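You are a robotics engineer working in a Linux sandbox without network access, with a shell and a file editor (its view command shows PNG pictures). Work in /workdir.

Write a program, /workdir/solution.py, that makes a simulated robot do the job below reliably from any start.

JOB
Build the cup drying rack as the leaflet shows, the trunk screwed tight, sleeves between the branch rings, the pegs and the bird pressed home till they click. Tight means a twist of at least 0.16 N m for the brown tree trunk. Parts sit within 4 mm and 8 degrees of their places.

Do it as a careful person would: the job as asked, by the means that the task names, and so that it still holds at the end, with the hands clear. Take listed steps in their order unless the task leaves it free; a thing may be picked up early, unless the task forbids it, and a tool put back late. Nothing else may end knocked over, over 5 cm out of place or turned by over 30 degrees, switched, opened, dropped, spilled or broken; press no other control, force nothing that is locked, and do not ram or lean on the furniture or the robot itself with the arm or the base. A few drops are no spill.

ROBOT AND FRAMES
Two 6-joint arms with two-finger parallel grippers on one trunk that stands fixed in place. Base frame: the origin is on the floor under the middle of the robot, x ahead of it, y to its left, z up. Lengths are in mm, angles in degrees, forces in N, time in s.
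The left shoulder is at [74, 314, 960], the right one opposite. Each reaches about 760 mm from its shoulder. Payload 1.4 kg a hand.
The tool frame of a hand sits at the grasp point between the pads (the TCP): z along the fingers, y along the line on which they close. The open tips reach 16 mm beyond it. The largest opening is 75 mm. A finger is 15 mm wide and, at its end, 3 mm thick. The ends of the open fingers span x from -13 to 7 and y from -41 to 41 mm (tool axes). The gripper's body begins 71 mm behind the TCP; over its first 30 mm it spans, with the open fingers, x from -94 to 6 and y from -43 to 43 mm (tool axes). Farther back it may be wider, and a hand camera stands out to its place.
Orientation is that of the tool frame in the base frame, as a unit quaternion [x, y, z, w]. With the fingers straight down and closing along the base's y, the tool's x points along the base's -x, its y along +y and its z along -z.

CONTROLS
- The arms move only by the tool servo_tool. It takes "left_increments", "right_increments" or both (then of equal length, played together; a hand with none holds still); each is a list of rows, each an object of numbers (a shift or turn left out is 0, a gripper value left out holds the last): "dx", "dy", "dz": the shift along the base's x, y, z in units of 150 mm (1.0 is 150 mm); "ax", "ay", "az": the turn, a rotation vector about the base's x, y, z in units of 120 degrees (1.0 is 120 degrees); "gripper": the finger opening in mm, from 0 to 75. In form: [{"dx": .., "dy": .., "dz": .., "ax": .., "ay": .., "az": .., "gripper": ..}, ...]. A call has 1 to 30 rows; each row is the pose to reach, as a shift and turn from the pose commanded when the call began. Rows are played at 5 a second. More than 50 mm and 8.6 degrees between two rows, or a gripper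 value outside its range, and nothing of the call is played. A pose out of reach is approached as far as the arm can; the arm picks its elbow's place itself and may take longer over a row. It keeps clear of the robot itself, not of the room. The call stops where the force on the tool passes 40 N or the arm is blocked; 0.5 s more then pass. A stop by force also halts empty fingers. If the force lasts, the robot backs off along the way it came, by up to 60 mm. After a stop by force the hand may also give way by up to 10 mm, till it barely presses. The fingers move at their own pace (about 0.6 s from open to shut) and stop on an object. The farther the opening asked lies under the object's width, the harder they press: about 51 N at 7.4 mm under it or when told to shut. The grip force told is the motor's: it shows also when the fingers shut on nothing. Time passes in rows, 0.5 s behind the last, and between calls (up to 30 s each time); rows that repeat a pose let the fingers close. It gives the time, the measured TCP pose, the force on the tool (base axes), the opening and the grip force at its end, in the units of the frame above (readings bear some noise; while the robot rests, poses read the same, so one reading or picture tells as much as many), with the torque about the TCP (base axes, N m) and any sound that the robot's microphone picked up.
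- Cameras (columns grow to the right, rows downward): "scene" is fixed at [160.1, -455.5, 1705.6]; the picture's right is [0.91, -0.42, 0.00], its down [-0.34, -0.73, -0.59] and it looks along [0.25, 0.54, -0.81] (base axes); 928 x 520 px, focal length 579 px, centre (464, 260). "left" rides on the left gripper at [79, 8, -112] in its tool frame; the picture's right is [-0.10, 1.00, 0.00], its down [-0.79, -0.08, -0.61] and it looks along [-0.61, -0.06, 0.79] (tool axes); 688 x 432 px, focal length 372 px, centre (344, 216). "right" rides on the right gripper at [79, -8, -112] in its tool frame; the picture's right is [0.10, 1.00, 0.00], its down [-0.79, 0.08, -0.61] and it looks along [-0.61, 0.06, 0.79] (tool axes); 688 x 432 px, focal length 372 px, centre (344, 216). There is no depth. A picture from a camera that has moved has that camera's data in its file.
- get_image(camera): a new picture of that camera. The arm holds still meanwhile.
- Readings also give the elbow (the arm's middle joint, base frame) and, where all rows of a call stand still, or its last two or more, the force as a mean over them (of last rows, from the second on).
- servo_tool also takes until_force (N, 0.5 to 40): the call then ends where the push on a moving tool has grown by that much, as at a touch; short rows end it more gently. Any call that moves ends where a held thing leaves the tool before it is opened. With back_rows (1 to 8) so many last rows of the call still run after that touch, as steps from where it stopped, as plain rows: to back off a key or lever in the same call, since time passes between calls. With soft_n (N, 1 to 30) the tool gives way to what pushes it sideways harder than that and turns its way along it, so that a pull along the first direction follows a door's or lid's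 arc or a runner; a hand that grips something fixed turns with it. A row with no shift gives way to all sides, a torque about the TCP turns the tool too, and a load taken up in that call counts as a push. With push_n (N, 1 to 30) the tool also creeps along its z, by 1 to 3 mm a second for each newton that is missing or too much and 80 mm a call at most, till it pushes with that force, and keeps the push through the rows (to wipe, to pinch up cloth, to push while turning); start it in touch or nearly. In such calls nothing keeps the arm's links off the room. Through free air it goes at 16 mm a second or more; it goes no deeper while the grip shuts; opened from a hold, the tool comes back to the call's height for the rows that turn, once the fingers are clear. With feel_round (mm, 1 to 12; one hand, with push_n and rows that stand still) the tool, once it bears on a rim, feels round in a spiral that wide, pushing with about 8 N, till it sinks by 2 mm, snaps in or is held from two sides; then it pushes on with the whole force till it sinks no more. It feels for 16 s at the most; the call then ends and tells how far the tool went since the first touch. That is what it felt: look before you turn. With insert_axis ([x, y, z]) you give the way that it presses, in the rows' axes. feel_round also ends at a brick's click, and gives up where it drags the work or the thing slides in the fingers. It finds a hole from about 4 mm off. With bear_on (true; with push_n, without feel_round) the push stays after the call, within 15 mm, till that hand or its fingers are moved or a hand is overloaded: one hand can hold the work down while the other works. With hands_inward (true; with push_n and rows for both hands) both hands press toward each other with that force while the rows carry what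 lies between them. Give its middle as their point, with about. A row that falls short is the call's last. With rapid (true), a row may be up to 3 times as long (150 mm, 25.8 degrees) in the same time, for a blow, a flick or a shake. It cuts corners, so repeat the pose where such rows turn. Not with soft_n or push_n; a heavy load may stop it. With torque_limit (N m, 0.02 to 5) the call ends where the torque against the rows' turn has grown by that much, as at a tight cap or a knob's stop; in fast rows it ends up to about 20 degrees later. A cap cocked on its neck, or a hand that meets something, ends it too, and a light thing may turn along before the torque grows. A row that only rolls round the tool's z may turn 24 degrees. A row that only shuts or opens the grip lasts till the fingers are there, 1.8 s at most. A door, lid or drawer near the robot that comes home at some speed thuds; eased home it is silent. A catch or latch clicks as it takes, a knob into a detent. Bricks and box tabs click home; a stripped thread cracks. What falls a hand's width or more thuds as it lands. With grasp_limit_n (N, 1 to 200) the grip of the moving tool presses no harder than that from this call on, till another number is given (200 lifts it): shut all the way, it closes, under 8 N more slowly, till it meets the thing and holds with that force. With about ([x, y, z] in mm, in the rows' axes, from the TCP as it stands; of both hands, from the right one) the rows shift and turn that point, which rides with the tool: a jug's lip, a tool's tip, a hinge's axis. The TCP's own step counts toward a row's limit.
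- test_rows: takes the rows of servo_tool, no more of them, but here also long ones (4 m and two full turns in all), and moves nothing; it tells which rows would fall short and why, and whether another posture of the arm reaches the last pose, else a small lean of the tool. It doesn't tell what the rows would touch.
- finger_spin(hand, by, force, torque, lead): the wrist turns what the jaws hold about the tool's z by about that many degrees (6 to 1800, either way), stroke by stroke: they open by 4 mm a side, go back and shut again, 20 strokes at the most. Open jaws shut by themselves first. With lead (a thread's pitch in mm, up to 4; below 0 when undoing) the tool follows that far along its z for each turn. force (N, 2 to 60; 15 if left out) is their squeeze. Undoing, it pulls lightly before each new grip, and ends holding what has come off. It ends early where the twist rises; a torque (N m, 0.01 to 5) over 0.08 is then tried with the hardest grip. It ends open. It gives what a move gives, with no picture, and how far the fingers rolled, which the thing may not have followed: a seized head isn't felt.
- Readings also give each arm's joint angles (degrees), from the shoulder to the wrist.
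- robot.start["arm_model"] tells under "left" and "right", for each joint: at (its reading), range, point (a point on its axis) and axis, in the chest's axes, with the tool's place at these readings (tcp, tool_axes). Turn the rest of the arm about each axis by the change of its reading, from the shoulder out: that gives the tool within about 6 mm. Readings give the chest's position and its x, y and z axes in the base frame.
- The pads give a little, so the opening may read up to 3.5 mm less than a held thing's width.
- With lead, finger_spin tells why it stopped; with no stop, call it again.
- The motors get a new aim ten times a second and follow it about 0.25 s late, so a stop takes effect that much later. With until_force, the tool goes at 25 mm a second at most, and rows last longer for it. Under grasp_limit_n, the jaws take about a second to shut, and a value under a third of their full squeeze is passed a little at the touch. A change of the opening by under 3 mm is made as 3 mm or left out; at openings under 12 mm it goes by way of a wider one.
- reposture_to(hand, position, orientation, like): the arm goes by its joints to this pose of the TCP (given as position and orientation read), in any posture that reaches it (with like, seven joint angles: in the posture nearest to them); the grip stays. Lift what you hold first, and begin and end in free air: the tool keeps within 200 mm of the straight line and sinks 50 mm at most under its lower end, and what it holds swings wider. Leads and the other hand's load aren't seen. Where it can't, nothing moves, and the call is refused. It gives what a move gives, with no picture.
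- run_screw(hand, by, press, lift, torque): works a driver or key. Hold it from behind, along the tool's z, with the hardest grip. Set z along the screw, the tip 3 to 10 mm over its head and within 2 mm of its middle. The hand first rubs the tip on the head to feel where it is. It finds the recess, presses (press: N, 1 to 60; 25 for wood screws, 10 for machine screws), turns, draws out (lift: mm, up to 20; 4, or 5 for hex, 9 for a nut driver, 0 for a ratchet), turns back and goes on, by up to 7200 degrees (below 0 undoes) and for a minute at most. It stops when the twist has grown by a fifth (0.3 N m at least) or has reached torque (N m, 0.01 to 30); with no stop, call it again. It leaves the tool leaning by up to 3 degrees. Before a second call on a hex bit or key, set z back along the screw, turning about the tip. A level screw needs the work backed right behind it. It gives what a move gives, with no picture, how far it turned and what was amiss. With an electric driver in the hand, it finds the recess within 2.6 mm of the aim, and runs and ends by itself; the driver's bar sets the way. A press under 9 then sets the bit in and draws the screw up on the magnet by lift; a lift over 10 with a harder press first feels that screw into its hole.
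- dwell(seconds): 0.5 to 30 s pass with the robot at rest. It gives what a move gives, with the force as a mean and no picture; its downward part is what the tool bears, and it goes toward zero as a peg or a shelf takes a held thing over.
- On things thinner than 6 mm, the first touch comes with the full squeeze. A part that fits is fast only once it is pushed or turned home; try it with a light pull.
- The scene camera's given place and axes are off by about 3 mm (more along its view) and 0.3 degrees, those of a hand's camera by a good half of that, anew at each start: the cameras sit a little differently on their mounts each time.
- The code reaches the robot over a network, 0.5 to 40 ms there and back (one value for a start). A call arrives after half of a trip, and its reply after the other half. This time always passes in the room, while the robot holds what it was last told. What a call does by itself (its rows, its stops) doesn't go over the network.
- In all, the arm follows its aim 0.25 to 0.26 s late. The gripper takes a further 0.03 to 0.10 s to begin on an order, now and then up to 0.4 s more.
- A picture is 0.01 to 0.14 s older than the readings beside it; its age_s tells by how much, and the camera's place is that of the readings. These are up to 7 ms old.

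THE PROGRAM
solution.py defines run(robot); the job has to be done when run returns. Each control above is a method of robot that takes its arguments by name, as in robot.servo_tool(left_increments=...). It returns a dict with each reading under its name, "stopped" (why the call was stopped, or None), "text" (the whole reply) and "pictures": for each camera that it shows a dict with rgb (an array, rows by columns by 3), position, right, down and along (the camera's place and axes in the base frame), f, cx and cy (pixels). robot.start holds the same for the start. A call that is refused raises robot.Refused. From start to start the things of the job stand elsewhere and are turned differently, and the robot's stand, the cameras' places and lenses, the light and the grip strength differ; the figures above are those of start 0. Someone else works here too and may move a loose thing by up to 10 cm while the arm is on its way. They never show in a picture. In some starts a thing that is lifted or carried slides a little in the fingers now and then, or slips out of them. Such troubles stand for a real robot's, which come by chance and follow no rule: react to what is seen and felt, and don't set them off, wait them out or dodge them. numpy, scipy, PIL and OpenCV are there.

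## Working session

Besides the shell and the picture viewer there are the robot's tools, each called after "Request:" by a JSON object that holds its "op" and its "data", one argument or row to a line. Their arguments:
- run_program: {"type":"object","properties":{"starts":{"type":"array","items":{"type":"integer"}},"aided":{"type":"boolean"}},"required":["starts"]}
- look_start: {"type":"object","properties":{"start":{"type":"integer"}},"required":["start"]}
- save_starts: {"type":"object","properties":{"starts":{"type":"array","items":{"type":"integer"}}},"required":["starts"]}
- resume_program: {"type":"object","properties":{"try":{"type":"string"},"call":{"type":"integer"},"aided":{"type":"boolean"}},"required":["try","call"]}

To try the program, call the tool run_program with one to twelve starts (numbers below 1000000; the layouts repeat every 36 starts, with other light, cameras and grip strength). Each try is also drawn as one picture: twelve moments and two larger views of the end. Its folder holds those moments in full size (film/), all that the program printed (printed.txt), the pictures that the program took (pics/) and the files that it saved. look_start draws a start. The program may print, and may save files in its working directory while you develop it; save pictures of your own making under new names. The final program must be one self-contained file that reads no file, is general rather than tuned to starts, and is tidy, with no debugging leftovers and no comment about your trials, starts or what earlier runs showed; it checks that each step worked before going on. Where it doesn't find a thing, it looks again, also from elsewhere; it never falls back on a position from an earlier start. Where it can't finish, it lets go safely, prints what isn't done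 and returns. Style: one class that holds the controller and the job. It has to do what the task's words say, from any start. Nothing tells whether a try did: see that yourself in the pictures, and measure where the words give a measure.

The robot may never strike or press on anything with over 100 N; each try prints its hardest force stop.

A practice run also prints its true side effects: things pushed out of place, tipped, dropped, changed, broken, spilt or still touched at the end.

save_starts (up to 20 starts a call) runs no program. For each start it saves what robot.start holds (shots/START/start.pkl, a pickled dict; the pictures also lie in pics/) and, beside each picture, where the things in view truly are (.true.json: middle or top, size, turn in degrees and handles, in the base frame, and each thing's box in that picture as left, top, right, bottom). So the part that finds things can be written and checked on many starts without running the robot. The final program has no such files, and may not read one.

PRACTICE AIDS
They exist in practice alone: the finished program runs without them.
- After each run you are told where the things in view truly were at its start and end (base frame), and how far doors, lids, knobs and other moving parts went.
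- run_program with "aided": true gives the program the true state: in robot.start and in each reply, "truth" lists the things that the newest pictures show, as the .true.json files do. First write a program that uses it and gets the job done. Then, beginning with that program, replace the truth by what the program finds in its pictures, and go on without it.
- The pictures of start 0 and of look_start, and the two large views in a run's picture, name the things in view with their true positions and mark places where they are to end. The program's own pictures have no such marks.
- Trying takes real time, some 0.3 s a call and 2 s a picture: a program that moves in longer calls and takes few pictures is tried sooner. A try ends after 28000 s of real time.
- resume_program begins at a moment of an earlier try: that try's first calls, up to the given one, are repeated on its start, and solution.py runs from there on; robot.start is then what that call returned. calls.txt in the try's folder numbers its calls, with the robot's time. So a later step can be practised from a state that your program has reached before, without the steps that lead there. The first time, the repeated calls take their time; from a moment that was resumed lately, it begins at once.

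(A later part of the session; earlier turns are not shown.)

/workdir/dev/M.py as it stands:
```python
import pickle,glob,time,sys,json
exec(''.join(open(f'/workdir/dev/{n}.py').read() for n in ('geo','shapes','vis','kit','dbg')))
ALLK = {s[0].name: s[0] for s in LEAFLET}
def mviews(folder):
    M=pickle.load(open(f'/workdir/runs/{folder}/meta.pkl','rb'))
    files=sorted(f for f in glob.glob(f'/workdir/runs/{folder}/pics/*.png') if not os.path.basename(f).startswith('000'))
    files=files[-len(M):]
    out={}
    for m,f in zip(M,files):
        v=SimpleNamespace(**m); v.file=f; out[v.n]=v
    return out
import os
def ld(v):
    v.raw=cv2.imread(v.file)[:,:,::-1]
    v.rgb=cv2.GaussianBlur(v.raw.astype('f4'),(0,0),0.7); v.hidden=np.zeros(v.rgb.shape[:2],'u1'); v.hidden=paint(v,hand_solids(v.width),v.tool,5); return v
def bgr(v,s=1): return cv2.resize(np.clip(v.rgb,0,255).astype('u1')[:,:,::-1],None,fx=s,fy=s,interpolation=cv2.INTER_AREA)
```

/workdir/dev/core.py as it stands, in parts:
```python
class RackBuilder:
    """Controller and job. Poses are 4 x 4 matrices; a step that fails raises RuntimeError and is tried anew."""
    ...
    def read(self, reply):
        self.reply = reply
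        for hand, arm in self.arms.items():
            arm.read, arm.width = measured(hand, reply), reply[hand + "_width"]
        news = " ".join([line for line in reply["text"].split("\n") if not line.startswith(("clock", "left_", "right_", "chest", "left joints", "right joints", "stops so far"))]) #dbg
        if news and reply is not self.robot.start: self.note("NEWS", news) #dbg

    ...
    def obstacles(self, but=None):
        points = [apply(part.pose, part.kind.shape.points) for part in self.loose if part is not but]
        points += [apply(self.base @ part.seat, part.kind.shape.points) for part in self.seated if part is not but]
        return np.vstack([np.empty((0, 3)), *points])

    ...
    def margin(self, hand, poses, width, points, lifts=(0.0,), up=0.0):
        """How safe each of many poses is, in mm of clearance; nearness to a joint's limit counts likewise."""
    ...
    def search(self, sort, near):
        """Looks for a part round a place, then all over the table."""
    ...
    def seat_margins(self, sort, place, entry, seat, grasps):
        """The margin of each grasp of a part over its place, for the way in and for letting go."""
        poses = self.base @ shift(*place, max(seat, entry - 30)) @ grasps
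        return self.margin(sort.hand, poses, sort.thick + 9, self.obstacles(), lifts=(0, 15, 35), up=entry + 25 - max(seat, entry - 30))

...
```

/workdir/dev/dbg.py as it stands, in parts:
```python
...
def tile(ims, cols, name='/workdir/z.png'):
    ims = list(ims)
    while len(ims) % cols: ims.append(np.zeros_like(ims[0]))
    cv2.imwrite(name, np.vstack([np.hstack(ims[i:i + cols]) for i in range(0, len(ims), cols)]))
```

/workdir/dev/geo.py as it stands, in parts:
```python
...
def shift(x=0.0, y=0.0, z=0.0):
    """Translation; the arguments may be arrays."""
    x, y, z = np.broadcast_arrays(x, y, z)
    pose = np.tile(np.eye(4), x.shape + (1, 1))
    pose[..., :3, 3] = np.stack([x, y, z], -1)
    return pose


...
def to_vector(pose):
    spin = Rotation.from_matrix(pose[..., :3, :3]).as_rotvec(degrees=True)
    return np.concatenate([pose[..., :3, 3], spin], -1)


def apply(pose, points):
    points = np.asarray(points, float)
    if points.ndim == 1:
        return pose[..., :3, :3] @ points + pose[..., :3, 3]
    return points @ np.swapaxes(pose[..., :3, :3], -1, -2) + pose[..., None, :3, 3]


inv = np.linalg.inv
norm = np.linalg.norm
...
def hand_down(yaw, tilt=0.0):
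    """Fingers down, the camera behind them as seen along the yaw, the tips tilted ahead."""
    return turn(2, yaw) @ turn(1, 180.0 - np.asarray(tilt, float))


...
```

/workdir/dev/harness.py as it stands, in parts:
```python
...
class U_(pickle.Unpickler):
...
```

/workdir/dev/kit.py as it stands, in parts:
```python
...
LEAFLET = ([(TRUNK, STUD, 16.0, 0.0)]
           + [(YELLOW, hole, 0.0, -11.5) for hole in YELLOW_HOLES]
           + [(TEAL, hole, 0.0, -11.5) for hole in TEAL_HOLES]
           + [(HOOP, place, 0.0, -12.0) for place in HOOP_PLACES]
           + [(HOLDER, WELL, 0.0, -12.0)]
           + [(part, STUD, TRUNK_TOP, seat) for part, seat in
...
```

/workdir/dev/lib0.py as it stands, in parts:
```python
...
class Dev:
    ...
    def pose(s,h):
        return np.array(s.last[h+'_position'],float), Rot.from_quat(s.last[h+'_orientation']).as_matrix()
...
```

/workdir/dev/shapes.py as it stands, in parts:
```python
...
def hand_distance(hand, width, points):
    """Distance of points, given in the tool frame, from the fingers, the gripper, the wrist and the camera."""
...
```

View /workdir/z.png

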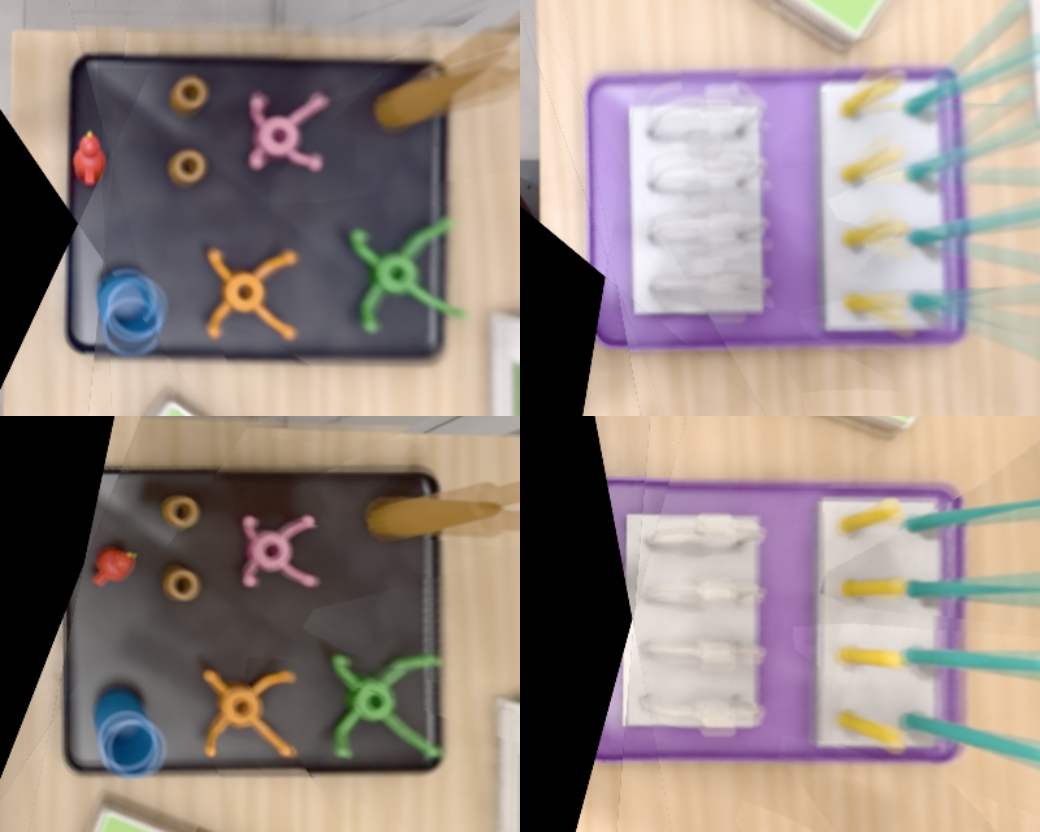

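```bash
cd /workdir/runs; for s in 11 16 4 14 2 19 5 7; do awk -v s=$s '/ take /{k=$3" "$4} /SLID/{sub(/sw .*/,""); print s, k, $0}' 036_start$s/log.txt | sed 's/  */ /g' | cut -c1-150; done; grep -h -E "NEWS" 036_start*/log.txt | sed 's/^ *[0-9]* NEWS //; s/[0-9.]\+/N/g' | cut -c1-110 | sort | uniq -c | sort -rn | head -20
```

```text
11 trunk [ 64 lifted held 0.72/94 wide 0.92/119 SLID by [ 9. 1.6 -7.2 0.5 -6.8 -0.3] 
11 sleeve [ 596 at [ 13.1 36.8 197. ] lean 1.1 held 0.81/58 wide 0.93/66 SLID by [ 4.7 -0.1 -2.5 -0.3 -1.1 0.2] 
16 green ring 582 at [ 14.9 37.1 178.3] lean 0.6 held 0.18/53 wide 0.32/93 SLID by [ 9.2 0.9 -5.9 3. -18.2 3. ] 
16 sleeve [ 673 lifted held 0.78/60 wide 0.95/74 SLID by [-1.6 -0.6 0.3 -1.8 -3.1 0.1] 
4 holder [ 472 at [ 26.6 -46.9 -17.4] lean 8.2 held 0.46/62 wide 0.59/72 SLID by [ 9.4 3.9 -5.8 1.9 -3.7 -0.2] 
4 holder [ 477 at [ 10. -49.3 15.3] lean 1.8 held 0.40/51 wide 0.79/106 SLID by [-6.4 -2.5 1.9 -1.8 3.7 0.1] 
14 sleeve [ 703 lifted held 0.75/50 wide 0.96/64 SLID by [-1.9 -0.2 0.3 0.1 -4. 0.6] 
14 sleeve [ 788 at [ 23.7 40.1 196.2] lean 1.8 held 0.77/55 wide 0.90/63 SLID by [ 7.3 1.5 -3.3 0.4 -1.3 0.1] 
19 trunk [430. 95 at [19.1 36.8 4.5] lean 4.3 held 0.79/99 wide 0.92/115 SLID by [ 9.1 1.3 -0.5 0.9 -5.7 -0.1] 
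19 holder [ 611 at [ 33.9 -53.9 -17.7] lean 7.9 held 0.34/52 wide 0.48/65 SLID by [17.2 6.2 -7.3 0.3 -4.2 0.3] 
19 holder [ 616 at [ -0.5 -44.1 11.6] lean 1.6 held 0.38/52 wide 0.59/89 SLID by [-17.1 -6.2 8.8 -0.5 4.4 -0.1] 
19 sleeve [ 804 at [ 17. 36.4 177.8] lean 4.0 held 0.80/57 wide 0.93/65 SLID by [ 3.2 0.2 -1.3 -0.4 -4.5 0.3] 
5 sleeve [ 603 at [ 11.2 36.2 200.1] lean 1.2 held 0.85/60 wide 1.00/71 SLID by [ 1.2 2.7 -1.5 1. 0.1 -0.1] 
5 sleeve [ 675 at [ 17.7 40.8 188.6] lean 0.2 held 0.83/60 wide 0.96/69 SLID by [ 1.2 1.8 -0.9 0.9 -0.6 0.1] 
7 green ring 528 lifted held 0.09/23 wide 0.32/92 SLID by [ 2. -0.5 -4.9 -2.3 0.4 2.6] 
7 sleeve [ 692 lifted held 0.09/7 wide 0.86/74 SLID by [-4.2 -1.3 -3.8 -1.7 0.2 0.7] 
7 sleeve [ 694 at [ 23.5 38. 194.8] lean 1.5 held 0.84/71 wide 0.96/81 SLID by [ 7.6 -0.4 -4.6 -1.3 -1.1 0.6] 
     67 heard: snap
     10 right hand out of reach, approached as far as the arm can: row N (row N: the arm would meet the other arm; sho
      2 right hand out of reach, approached as far as the arm can: row N (row N: the arm would meet the robot's body; 
      1 stopped in row N (right hand): the force on the tool passed its limit at N N (the readings are from after the 
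```

```bash
cd /workdir/runs; for s in 7 5; do awk '/ take /{k=$3} / grip /{g=$0; sub(/.*grip/,"",g); sub(/moved.*/,"",g)} /lifted/{sub(/sw .*/,""); sub(/.*held/,""); print k, g, $0}' 036_start$s/log.txt | sed 's/  */ /g' | cut -c1-150 | tail -8; done; cd ..; cat > /tmp/t.py <<'EOF'
exec(open('/workdir/dev/M.py').read())
ims=[]
for s,ns in ((7,(686,692,694)),(14,(703,786,788))):
    for n in ns:
        f=f'runs/036_start{s}/o{n:04d}.jpg'
        if os.path.exists(f): ims.append(cv2.resize(cv2.imread(f)[120:290,260:430],None,fx=2.6,fy=2.6,interpolation=cv2.INTER_CUBIC))
        else: print('no',f); ims.append(np.zeros((442,442,3),'u1'))
tile(ims,3)
EOF
python3 /tmp/t.py
```

```text
hoop 10.9 off [-3.2 0.1 0.2 0. -0.2 0.3] 0.76/146 wide 0.77/149 by [ 0.6 -0.9 -1.7 -0.4 0.1 0.5] 
hoop 11.2 off [-0.1 0.5 -1. 0.1 -0.2 -0.1] 0.73/133 wide 0.73/130 by [ 0.8 -0.9 -1.7 -0. -0.2 0.2] 
holder 38.7 off [ 0.3 0.2 0.8 -0. 0.3 -0. ] 0.88/123 wide 0.88/123 by [ 0.5 -1.1 -0.3 -0.8 0.1 -0.1] 
green 26.5 off [-0.4 0.3 -0.6 -0.1 -0.3 -0.1] 0.09/23 wide 0.32/92 SLID by [ 2. -0.5 -4.9 -2.3 0.4 2.6] 
sleeve 20.3 off [ 3.6 0.2 0. 0.1 0.6 -0.1] 0.75/52 wide 0.80/57 by [-0. -0.7 -0.4 0.3 -0.4 -0.2] 
orange 26.5 off [ 0.2 0.5 -0.8 -0.1 0.1 -0. ] 0.90/199 wide 0.87/195 by [-1.1 1.6 -0.7 0.2 0.2 0. ] 
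sleeve 23.1 off [ 1. -1.1 -0.8 0.1 -0. 0.2] 0.09/7 wide 0.86/74 SLID by [-4.2 -1.3 -3.8 -1.7 0.2 0.7] 
pink 26.8 off [-0.4 -0.3 -0.8 -0.1 -0.1 0.2] 0.91/143 wide 0.92/145 by [-0.9 1.5 -1.4 0.4 0.9 0.3] 
hoop 10.9 off [-0.4 -0.4 0.1 0.1 0.1 -0.1] 0.88/162 wide 0.88/162 by [ 0.7 2. -0.4 1.2 -0.1 0.1] 
holder 38.7 off [-0.6 -0.2 -0.3 0.1 0.1 -0. ] 0.89/126 wide 0.89/125 by [ 0.1 -0.2 -0.2 -0.4 0.1 1. ] 
green 26.9 off [-0.8 0.5 -0.5 -0.1 -0.2 -0. ] 0.25/81 wide 0.30/95 by [-2.3 -0.3 -0.7 -0. 0.4 0.3] 
sleeve 20.8 off [ 1.4 1.8 -0.5 -0.4 0.2 0.1] 0.76/55 wide 0.86/61 by [ 0.1 0.8 0.5 0.4 -0.5 0. ] 
orange 26.6 off [ 1.3 0. 1. 0.1 0.2 -0. ] 0.89/196 wide 0.89/196 by [-0.3 1.8 -0.9 0.3 -0.6 1.1] 
sleeve 20.8 off [ 0.6 0.8 -0.2 -0.3 0.1 0.2] 0.88/63 wide 0.85/61 by [ 0.1 0.7 0.5 0.4 -0.2 -0.1] 
pink 26.6 off [-0.7 -0.5 -2.1 -0.1 0.1 -0. ] 0.92/144 wide 0.89/142 by [-0.2 1.4 -1.2 0.6 0.5 -0. ] 
bird 21.1 off [-0. 0.3 0.5 -0.1 -0.2 0.2] 0.97/39 wide 0.98/40 by [ 0.2 -0. 1.4 0.2 0.4 0. ] 
```

View /workdir/z.png

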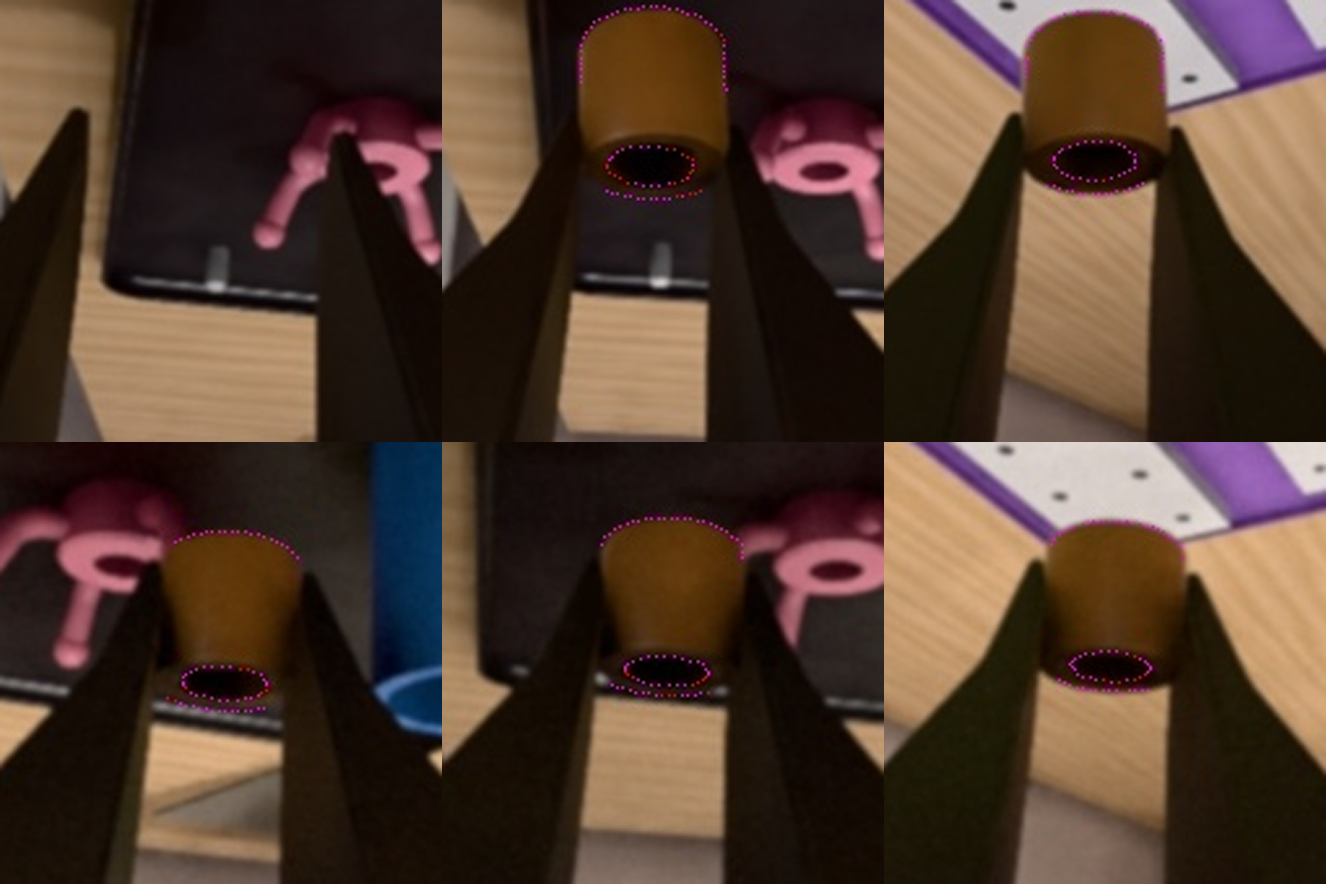

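```bash
cd /workdir; cat > dev/st.py <<'EOF'
import sys,glob,re,numpy as np,collections
np.set_printoptions(precision=1,suppress=True,linewidth=200)
D=collections.defaultdict(list); C=collections.defaultdict(list)
for pat in sys.argv[1:]:
  for f in glob.glob(f'/workdir/runs/{pat}_start*/log.txt'):
    for l in open(f):
        m=re.search(r' IN (.*) attempt (\d+) bias \[(.*)\]',l)
        if m: D[m[1]].append([int(m[2]),*map(float,m[3].split())])
        m=re.search(r' CHECK (\D*) ([\d.]+)/(\d+) \[(.*?)\] lean (\S+) yaw (\S+)',l)
        if m: C[m[1]].append([float(m[2]),*map(float,m[4].split()),float(m[5]),float(m[6])])
for k,v in D.items():
    v=np.array(v); print('%-12s n=%3d first %3d att %.2f max %d bias'%(k,len(v),(v[:,0]==0).sum(),v[:,0].mean(),v[:,0].max()),np.median(v[:,1:],0),'sd',v[:,1:].std(0),end=' ')
    if k in C: c=np.array(C[k]); print('| check share %.2f min %.2f z %.1f..%.1f lean<%.1f'%(c[:,0].mean(),c[:,0].min(),c[:,3].min(),c[:,3].max(),c[:,4].max()),end='')
    print()
EOF
python3 dev/st.py 036; cd runs; sh(){ awk -v a=$2 -v b=$3 '$1>=a && $1<=b' 036_start$1/log.txt | grep -v CHECKPOINT | sed 's/  */ /g' | cut -c1-${4:-190}; echo; }; sh 11 393 447 140; sh 19 316 360 140
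```

```text
trunk        n=  8 first   8 att 0.00 max 0 bias [  0.8   0.2 -10.6] sd [1.4 0.1 0.6] 
yellow peg   n= 32 first  28 att 0.12 max 1 bias [ 0.4 -0.1 -6.5] sd [0.5 0.1 1.1] | check share 0.87 min 0.50 z -1.2..4.8 lean<2.3
teal peg     n= 32 first  24 att 0.28 max 2 bias [-0.5  0.3 -6.6] sd [1.5 0.3 1.3] | check share 0.89 min 0.64 z -2.5..3.1 lean<1.7
hoop         n= 32 first  22 att 0.47 max 3 bias [  0.6   0.1 -10.6] sd [1.3 0.5 1.7] | check share 0.94 min 0.87 z 0.1..1.4 lean<1.9
holder       n=  5 first   4 att 0.40 max 2 bias [ -2.4  -0.1 -10. ] sd [1.4 0.5 1.8] | check share 0.66 min 0.61 z -0.1..0.9 lean<1.0
green ring   n=  7 first   5 att 0.86 max 5 bias [ -1.5  -0.2 -13.5] sd [1.2 0.4 3.3] | check share 0.56 min 0.32 z -0.9..2.8 lean<1.4
sleeve       n= 12 first   8 att 0.33 max 1 bias [ -1.6   0.1 -13.2] sd [1.4 0.4 5.3] | check share 0.68 min 0.62 z -1.9..2.7 lean<1.9
orange ring  n=  7 first   7 att 0.00 max 0 bias [  2.6   0.2 -19.7] sd [0.5 0.3 5.4] | check share 0.73 min 0.21 z -4.1..3.6 lean<0.9
pink ring    n=  6 first   6 att 0.00 max 0 bias [  1.2   0.2 -15. ] sd [0.9 0.2 4.3] | check share 0.67 min 0.03 z -3.6..2.6 lean<1.2
bird         n=  3 first   3 att 0.00 max 0 bias [ -0.5   0.1 -14.2] sd [1.8 0.6 3.4] | check share 0.93 min 0.86 z 1.2..5.8 lean<0.6
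 393 grip 11.2 off [ 0.9 -1.3 -1.1 -0.1 -0. 0.2] moved [0.3 0.4 0.5]
 396 lifted held 0.85/149 wide 0.82/142 by [ 1.6 -0. 0. -0. -0.3 0.3] sw -1.2
 396 enter margin 10.5 [-41. 49. 69. 57. 1. 8.]
 396 route 3 gap 10 10
 398 at [-32.6 2.8 24.9] lean 0.5 held 0.84/146 wide 0.81/142 by [-0.4 -0.2 -1.8 -0. 0.5 -0.3] sw -0.3 base 1.00/197 by [ 2.9 -3.1 -0.1 -0.3
 402 at [-29.7 -2.5 10. ] lean 0.5 held 0.79/139 wide 0.81/144 by [ 0.3 1.7 1.3 0.8 -0.3 -0.2] sw -0.5 base 0.97/195 by [-1.3 0.6 0.5 0.1 0.
 410 lined up in 8 [ 1. -0.1 0.2] from 2.0 [[-0.4, 0.1, nan], [-0.5, nan, nan], [-0.2, nan, nan], [0.3, nan, nan], [-0.2, nan, nan], [0.2, -
 411 dropped [-31.7 0.6 -0.2]
 414 at [-31.9 -1.5 -0.6] lean 0.3 held 0.83/146 wide 0.83/145 by [ 0.3 -1.9 -1.1 -0.9 -0.4 0.1] sw -0.7 base 0.97/184 by [-0. 0. -0.9 0.1 -
 414 MISS hoop 0
 419 at [-31.3 -0.3 5.8] lean 0.3 held 0.83/147 wide 0.86/149 by [-0.1 -0.2 -0.4 0.1 0. -0.1] sw -0.7 base 0.96/177 by [ 0.2 0.1 -0.2 0.1 -0
 420 lined up in 1 [-0.4 0.4 0.2] from 2.3 [[-0.1, 0.1, nan]]
 421 dropped [-30.6 -0.5 -0.4]
 424 at [-31. -0.7 0.2] lean 0.2 held 0.82/142 wide 0.83/146 by [-0.1 -0.4 -0.6 -0.1 0.1 0.1] sw -0.7 base 0.97/183 by [-0.1 -0. -0.8 -0. -0
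 424 MISS hoop 1
 429 at [-30.5 -3.1 9.6] lean 0.2 held 0.77/138 wide 0.76/136 by [-0. 1.3 0.5 0.8 0.1 -0.1] sw -0.5 base 0.98/193 by [-0.4 -0.4 0.5 -0.1 0.1
 432 lined up in 3 [-0.2 -0.1 0.2] from 1.1 [[0.0, nan, 0.3], [nan, -0.3, nan], [nan, 0.0, nan]]
 433 dropped [-30.4 0.4 -0.2]
 436 at [-31.1 -1.9 0.2] lean 0.1 held 0.84/147 wide 0.82/145 by [-0.1 -1.6 -1. -0.7 -0.1 0.1] sw -0.7 base 0.97/185 by [ 0.6 0.4 -1.1 0.1 -
 436 MISS hoop 2
 441 at [-30.7 -5.3 9.9] lean 0.8 held 0.80/143 wide 0.80/145 by [ 0.1 0.3 -0.2 0.2 0. 0.1] sw -0.5 base 0.97/192 by [-0.1 0.2 -0.2 0.1 0. -
 444 lined up in 3 [ 0.4 -0.2 -0.2] from 1.1 [[-0.3, nan, nan], [0.2, nan, nan], [0.1, 0.1, nan]]
 445 dropped [-31. 1.3 -1.7]

 317 at [101.8 -38.2 17.4] lean 1.3 held 0.86/89 wide 0.86/94 by [ 0.2 -0.1 -0. -0.1 -0.1 -0.1] sw -0.1 base 1.00/80 by [-1.7 -1.6 0.7 -0.5 
 321 at [112.3 -67.9 10.3] lean 1.4 held 0.91/97 wide 0.93/99 by [ 0.8 -0.1 -0.9 -0. -0. -0.1] sw 0.0 base 1.00/47 by [ 1.4 2. -0.2 0.2 0.1 
 322 lined up in 1 [0.5 0.1 0. ] from 4.7 [[0.2, 0.1, -0.0]]
 323 at [112.3 -62.3 9.6] lean 0.5 held 0.90/96 wide 0.91/98 by [-0.7 -0. 0.4 -0.1 0.1 0.1] sw -0.1 base 1.00/49 by [ 0.2 0.4 -0.1 0.1 -0. 0
 326 lined up in 3 [ 0.1 -0.5 -0.2] from 1.2 [[0.3, 0.0, nan], [-0.7, nan, nan], [0.1, -0.2, nan]]
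 327 dropped [111.5 -58.3 -3.1]
 330 at [111.3 -59. -3.4] lean 1.3 held 0.84/88 wide 0.85/90 by [-0. -0.4 -0.2 -0.4 0.2 0.1] sw -0.2 base 0.97/69 by [-0.1 2.4 -1.8 0.2 -0.1
 332 at [111.4 -59.2 -3.7] lean 1.6 held 0.87/91 wide 0.86/93 by [ 0.3 -0.1 -0.4 -0.1 0.1 -0. ] sw -0.2 base 0.97/69 by [-0.9 2.2 -0.9 0.2 0
 332 MISS teal peg 0
 337 at [114.9 -62.1 8.5] lean 1.0 held 0.92/96 wide 0.93/101 by [ 2.7 -0.2 -2.8 -0. -0. 0.1] sw -0.2 base 0.98/47 by [-0.8 -1.2 -0.4 -0. -0
 343 lined up in 6 [-0.5 0.4 0.2] from 1.9 [[nan, -0.1, nan], [-0.1, -0.2, nan], [0.3, 0.0, nan], [0.2, nan, nan], [0.3, -0.0, nan], [-0.3, 
 344 dropped [111.7 -61.1 1. ]
 347 at [111.7 -62.4 0.9] lean 0.4 held 0.84/91 wide 0.87/92 by [ 3.8 -0.6 -3.6 -0.4 0.1 0.1] sw -0.1 base 1.00/55 by [-0.2 3.1 -1.3 0.3 -0.
 347 MISS teal peg 1
 352 at [112.5 -59.5 6.4] lean 0.2 held 0.88/93 wide 0.88/96 by [ 2.6 -0. -2.7 0.2 0. 0. ] sw -0.1 base 1.00/54 by [-0.8 0.3 0.6 0.1 -0. 0.1
 354 lined up in 2 [-0. -0.2 0.1] from 2.6 [[-0.1, nan, 0.2], [nan, 0.1, nan]]
 355 dropped [112. -58.8 -1.6]
 358 at [111.3 -60. -6.6] lean 1.7 held 0.80/85 wide 0.72/71 by [ 2.7 -0.6 -2.7 -0.6 0.3 0.1] sw -0.3 base 0.94/62 by [ 0.1 3. -2.1 -0. -0.3
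 358 IN teal peg attempt 2 bias [ 0.3 0.6 -6.6]
 359 NEWS heard: snap
 359 pressed 18 [110.8 -56.3 -13.2]
```

```bash
cd /workdir; cat > dev/S.py <<'EOF'
exec(''.join(open(f'/workdir/dev/{n}.py').read() for n in ('geo','shapes','vis','kit','core','dbg','harness')))
RackBuilder.note=lambda self,*a: print(*a)
RackBuilder.show=lambda *a: None
def state(folder,n):
    B = RackBuilder.__new__(RackBuilder); B.__dict__.update(U_(open(f'/workdir/runs/{folder}/state_{n}.pkl', 'rb')).load()); return B
EOF
cat > /tmp/t.py <<'EOF'
exec(open('/workdir/dev/S.py').read())
B=state('036_start19',886); print(to_vector(B.base), B.far)
for step in (LEAFLET[18],LEAFLET[19]):
  sort=step[0]; part=[p for p in B.loose if p.kind is sort][0]
  for tilt in (25,30,35,40,45,50):
    yaw=np.arange(0,360,5.); g=shift(z=sort.pinch[0])@hand_down(yaw,tilt)@shift(z=-sort.depth)
    own = sort.shape.points[norm(sort.shape.points[:, :2], axis=1) > sort.thick / 2 + 4.5]
    fits=hand_distance(sort.hand, sort.thick, apply(inv(g), own)).min(-1, initial=9)
    a=B.margin('right',part.pose@g,sort.thick+16,B.obstacles(part),(0,20,45),45); b=B.seat_margins(*step,g)
    print(sort.name,tilt,'fits max %.1f n %d'%(fits.max(),(fits>2).sum()),'pick %.1f seat %.1f'%(a.max(),b.max()), yaw[b.argmax()])
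EOF
python3 /tmp/t.py
```

```text
[458.77  78.4  767.58  -0.28   0.1   49.29] 703.0
pink ring 25 fits max 4.2 n 14 pick 25.1 seat -7.4 0.0
pink ring 30 fits max 2.6 n 4 pick 28.8 seat -3.4 0.0
pink ring 35 fits max 1.0 n 0 pick 28.8 seat 8.1 350.0
pink ring 40 fits max 1.0 n 0 pick 19.0 seat 8.1 340.0
pink ring 45 fits max 1.1 n 0 pick 5.6 seat 8.2 40.0
pink ring 50 fits max 1.1 n 0 pick -1.9 seat 8.3 335.0
bird 25 fits max 9.0 n 21 pick 22.4 seat -7.6 0.0
bird 30 fits max 9.0 n 22 pick 21.7 seat -3.7 0.0
bird 35 fits max 9.0 n 24 pick 20.9 seat 8.6 0.0
bird 40 fits max 9.0 n 25 pick 17.9 seat 10.1 345.0
bird 45 fits max 9.0 n 26 pick 4.7 seat 10.1 345.0
bird 50 fits max 9.0 n 27 pick -0.7 seat 10.1 345.0
```

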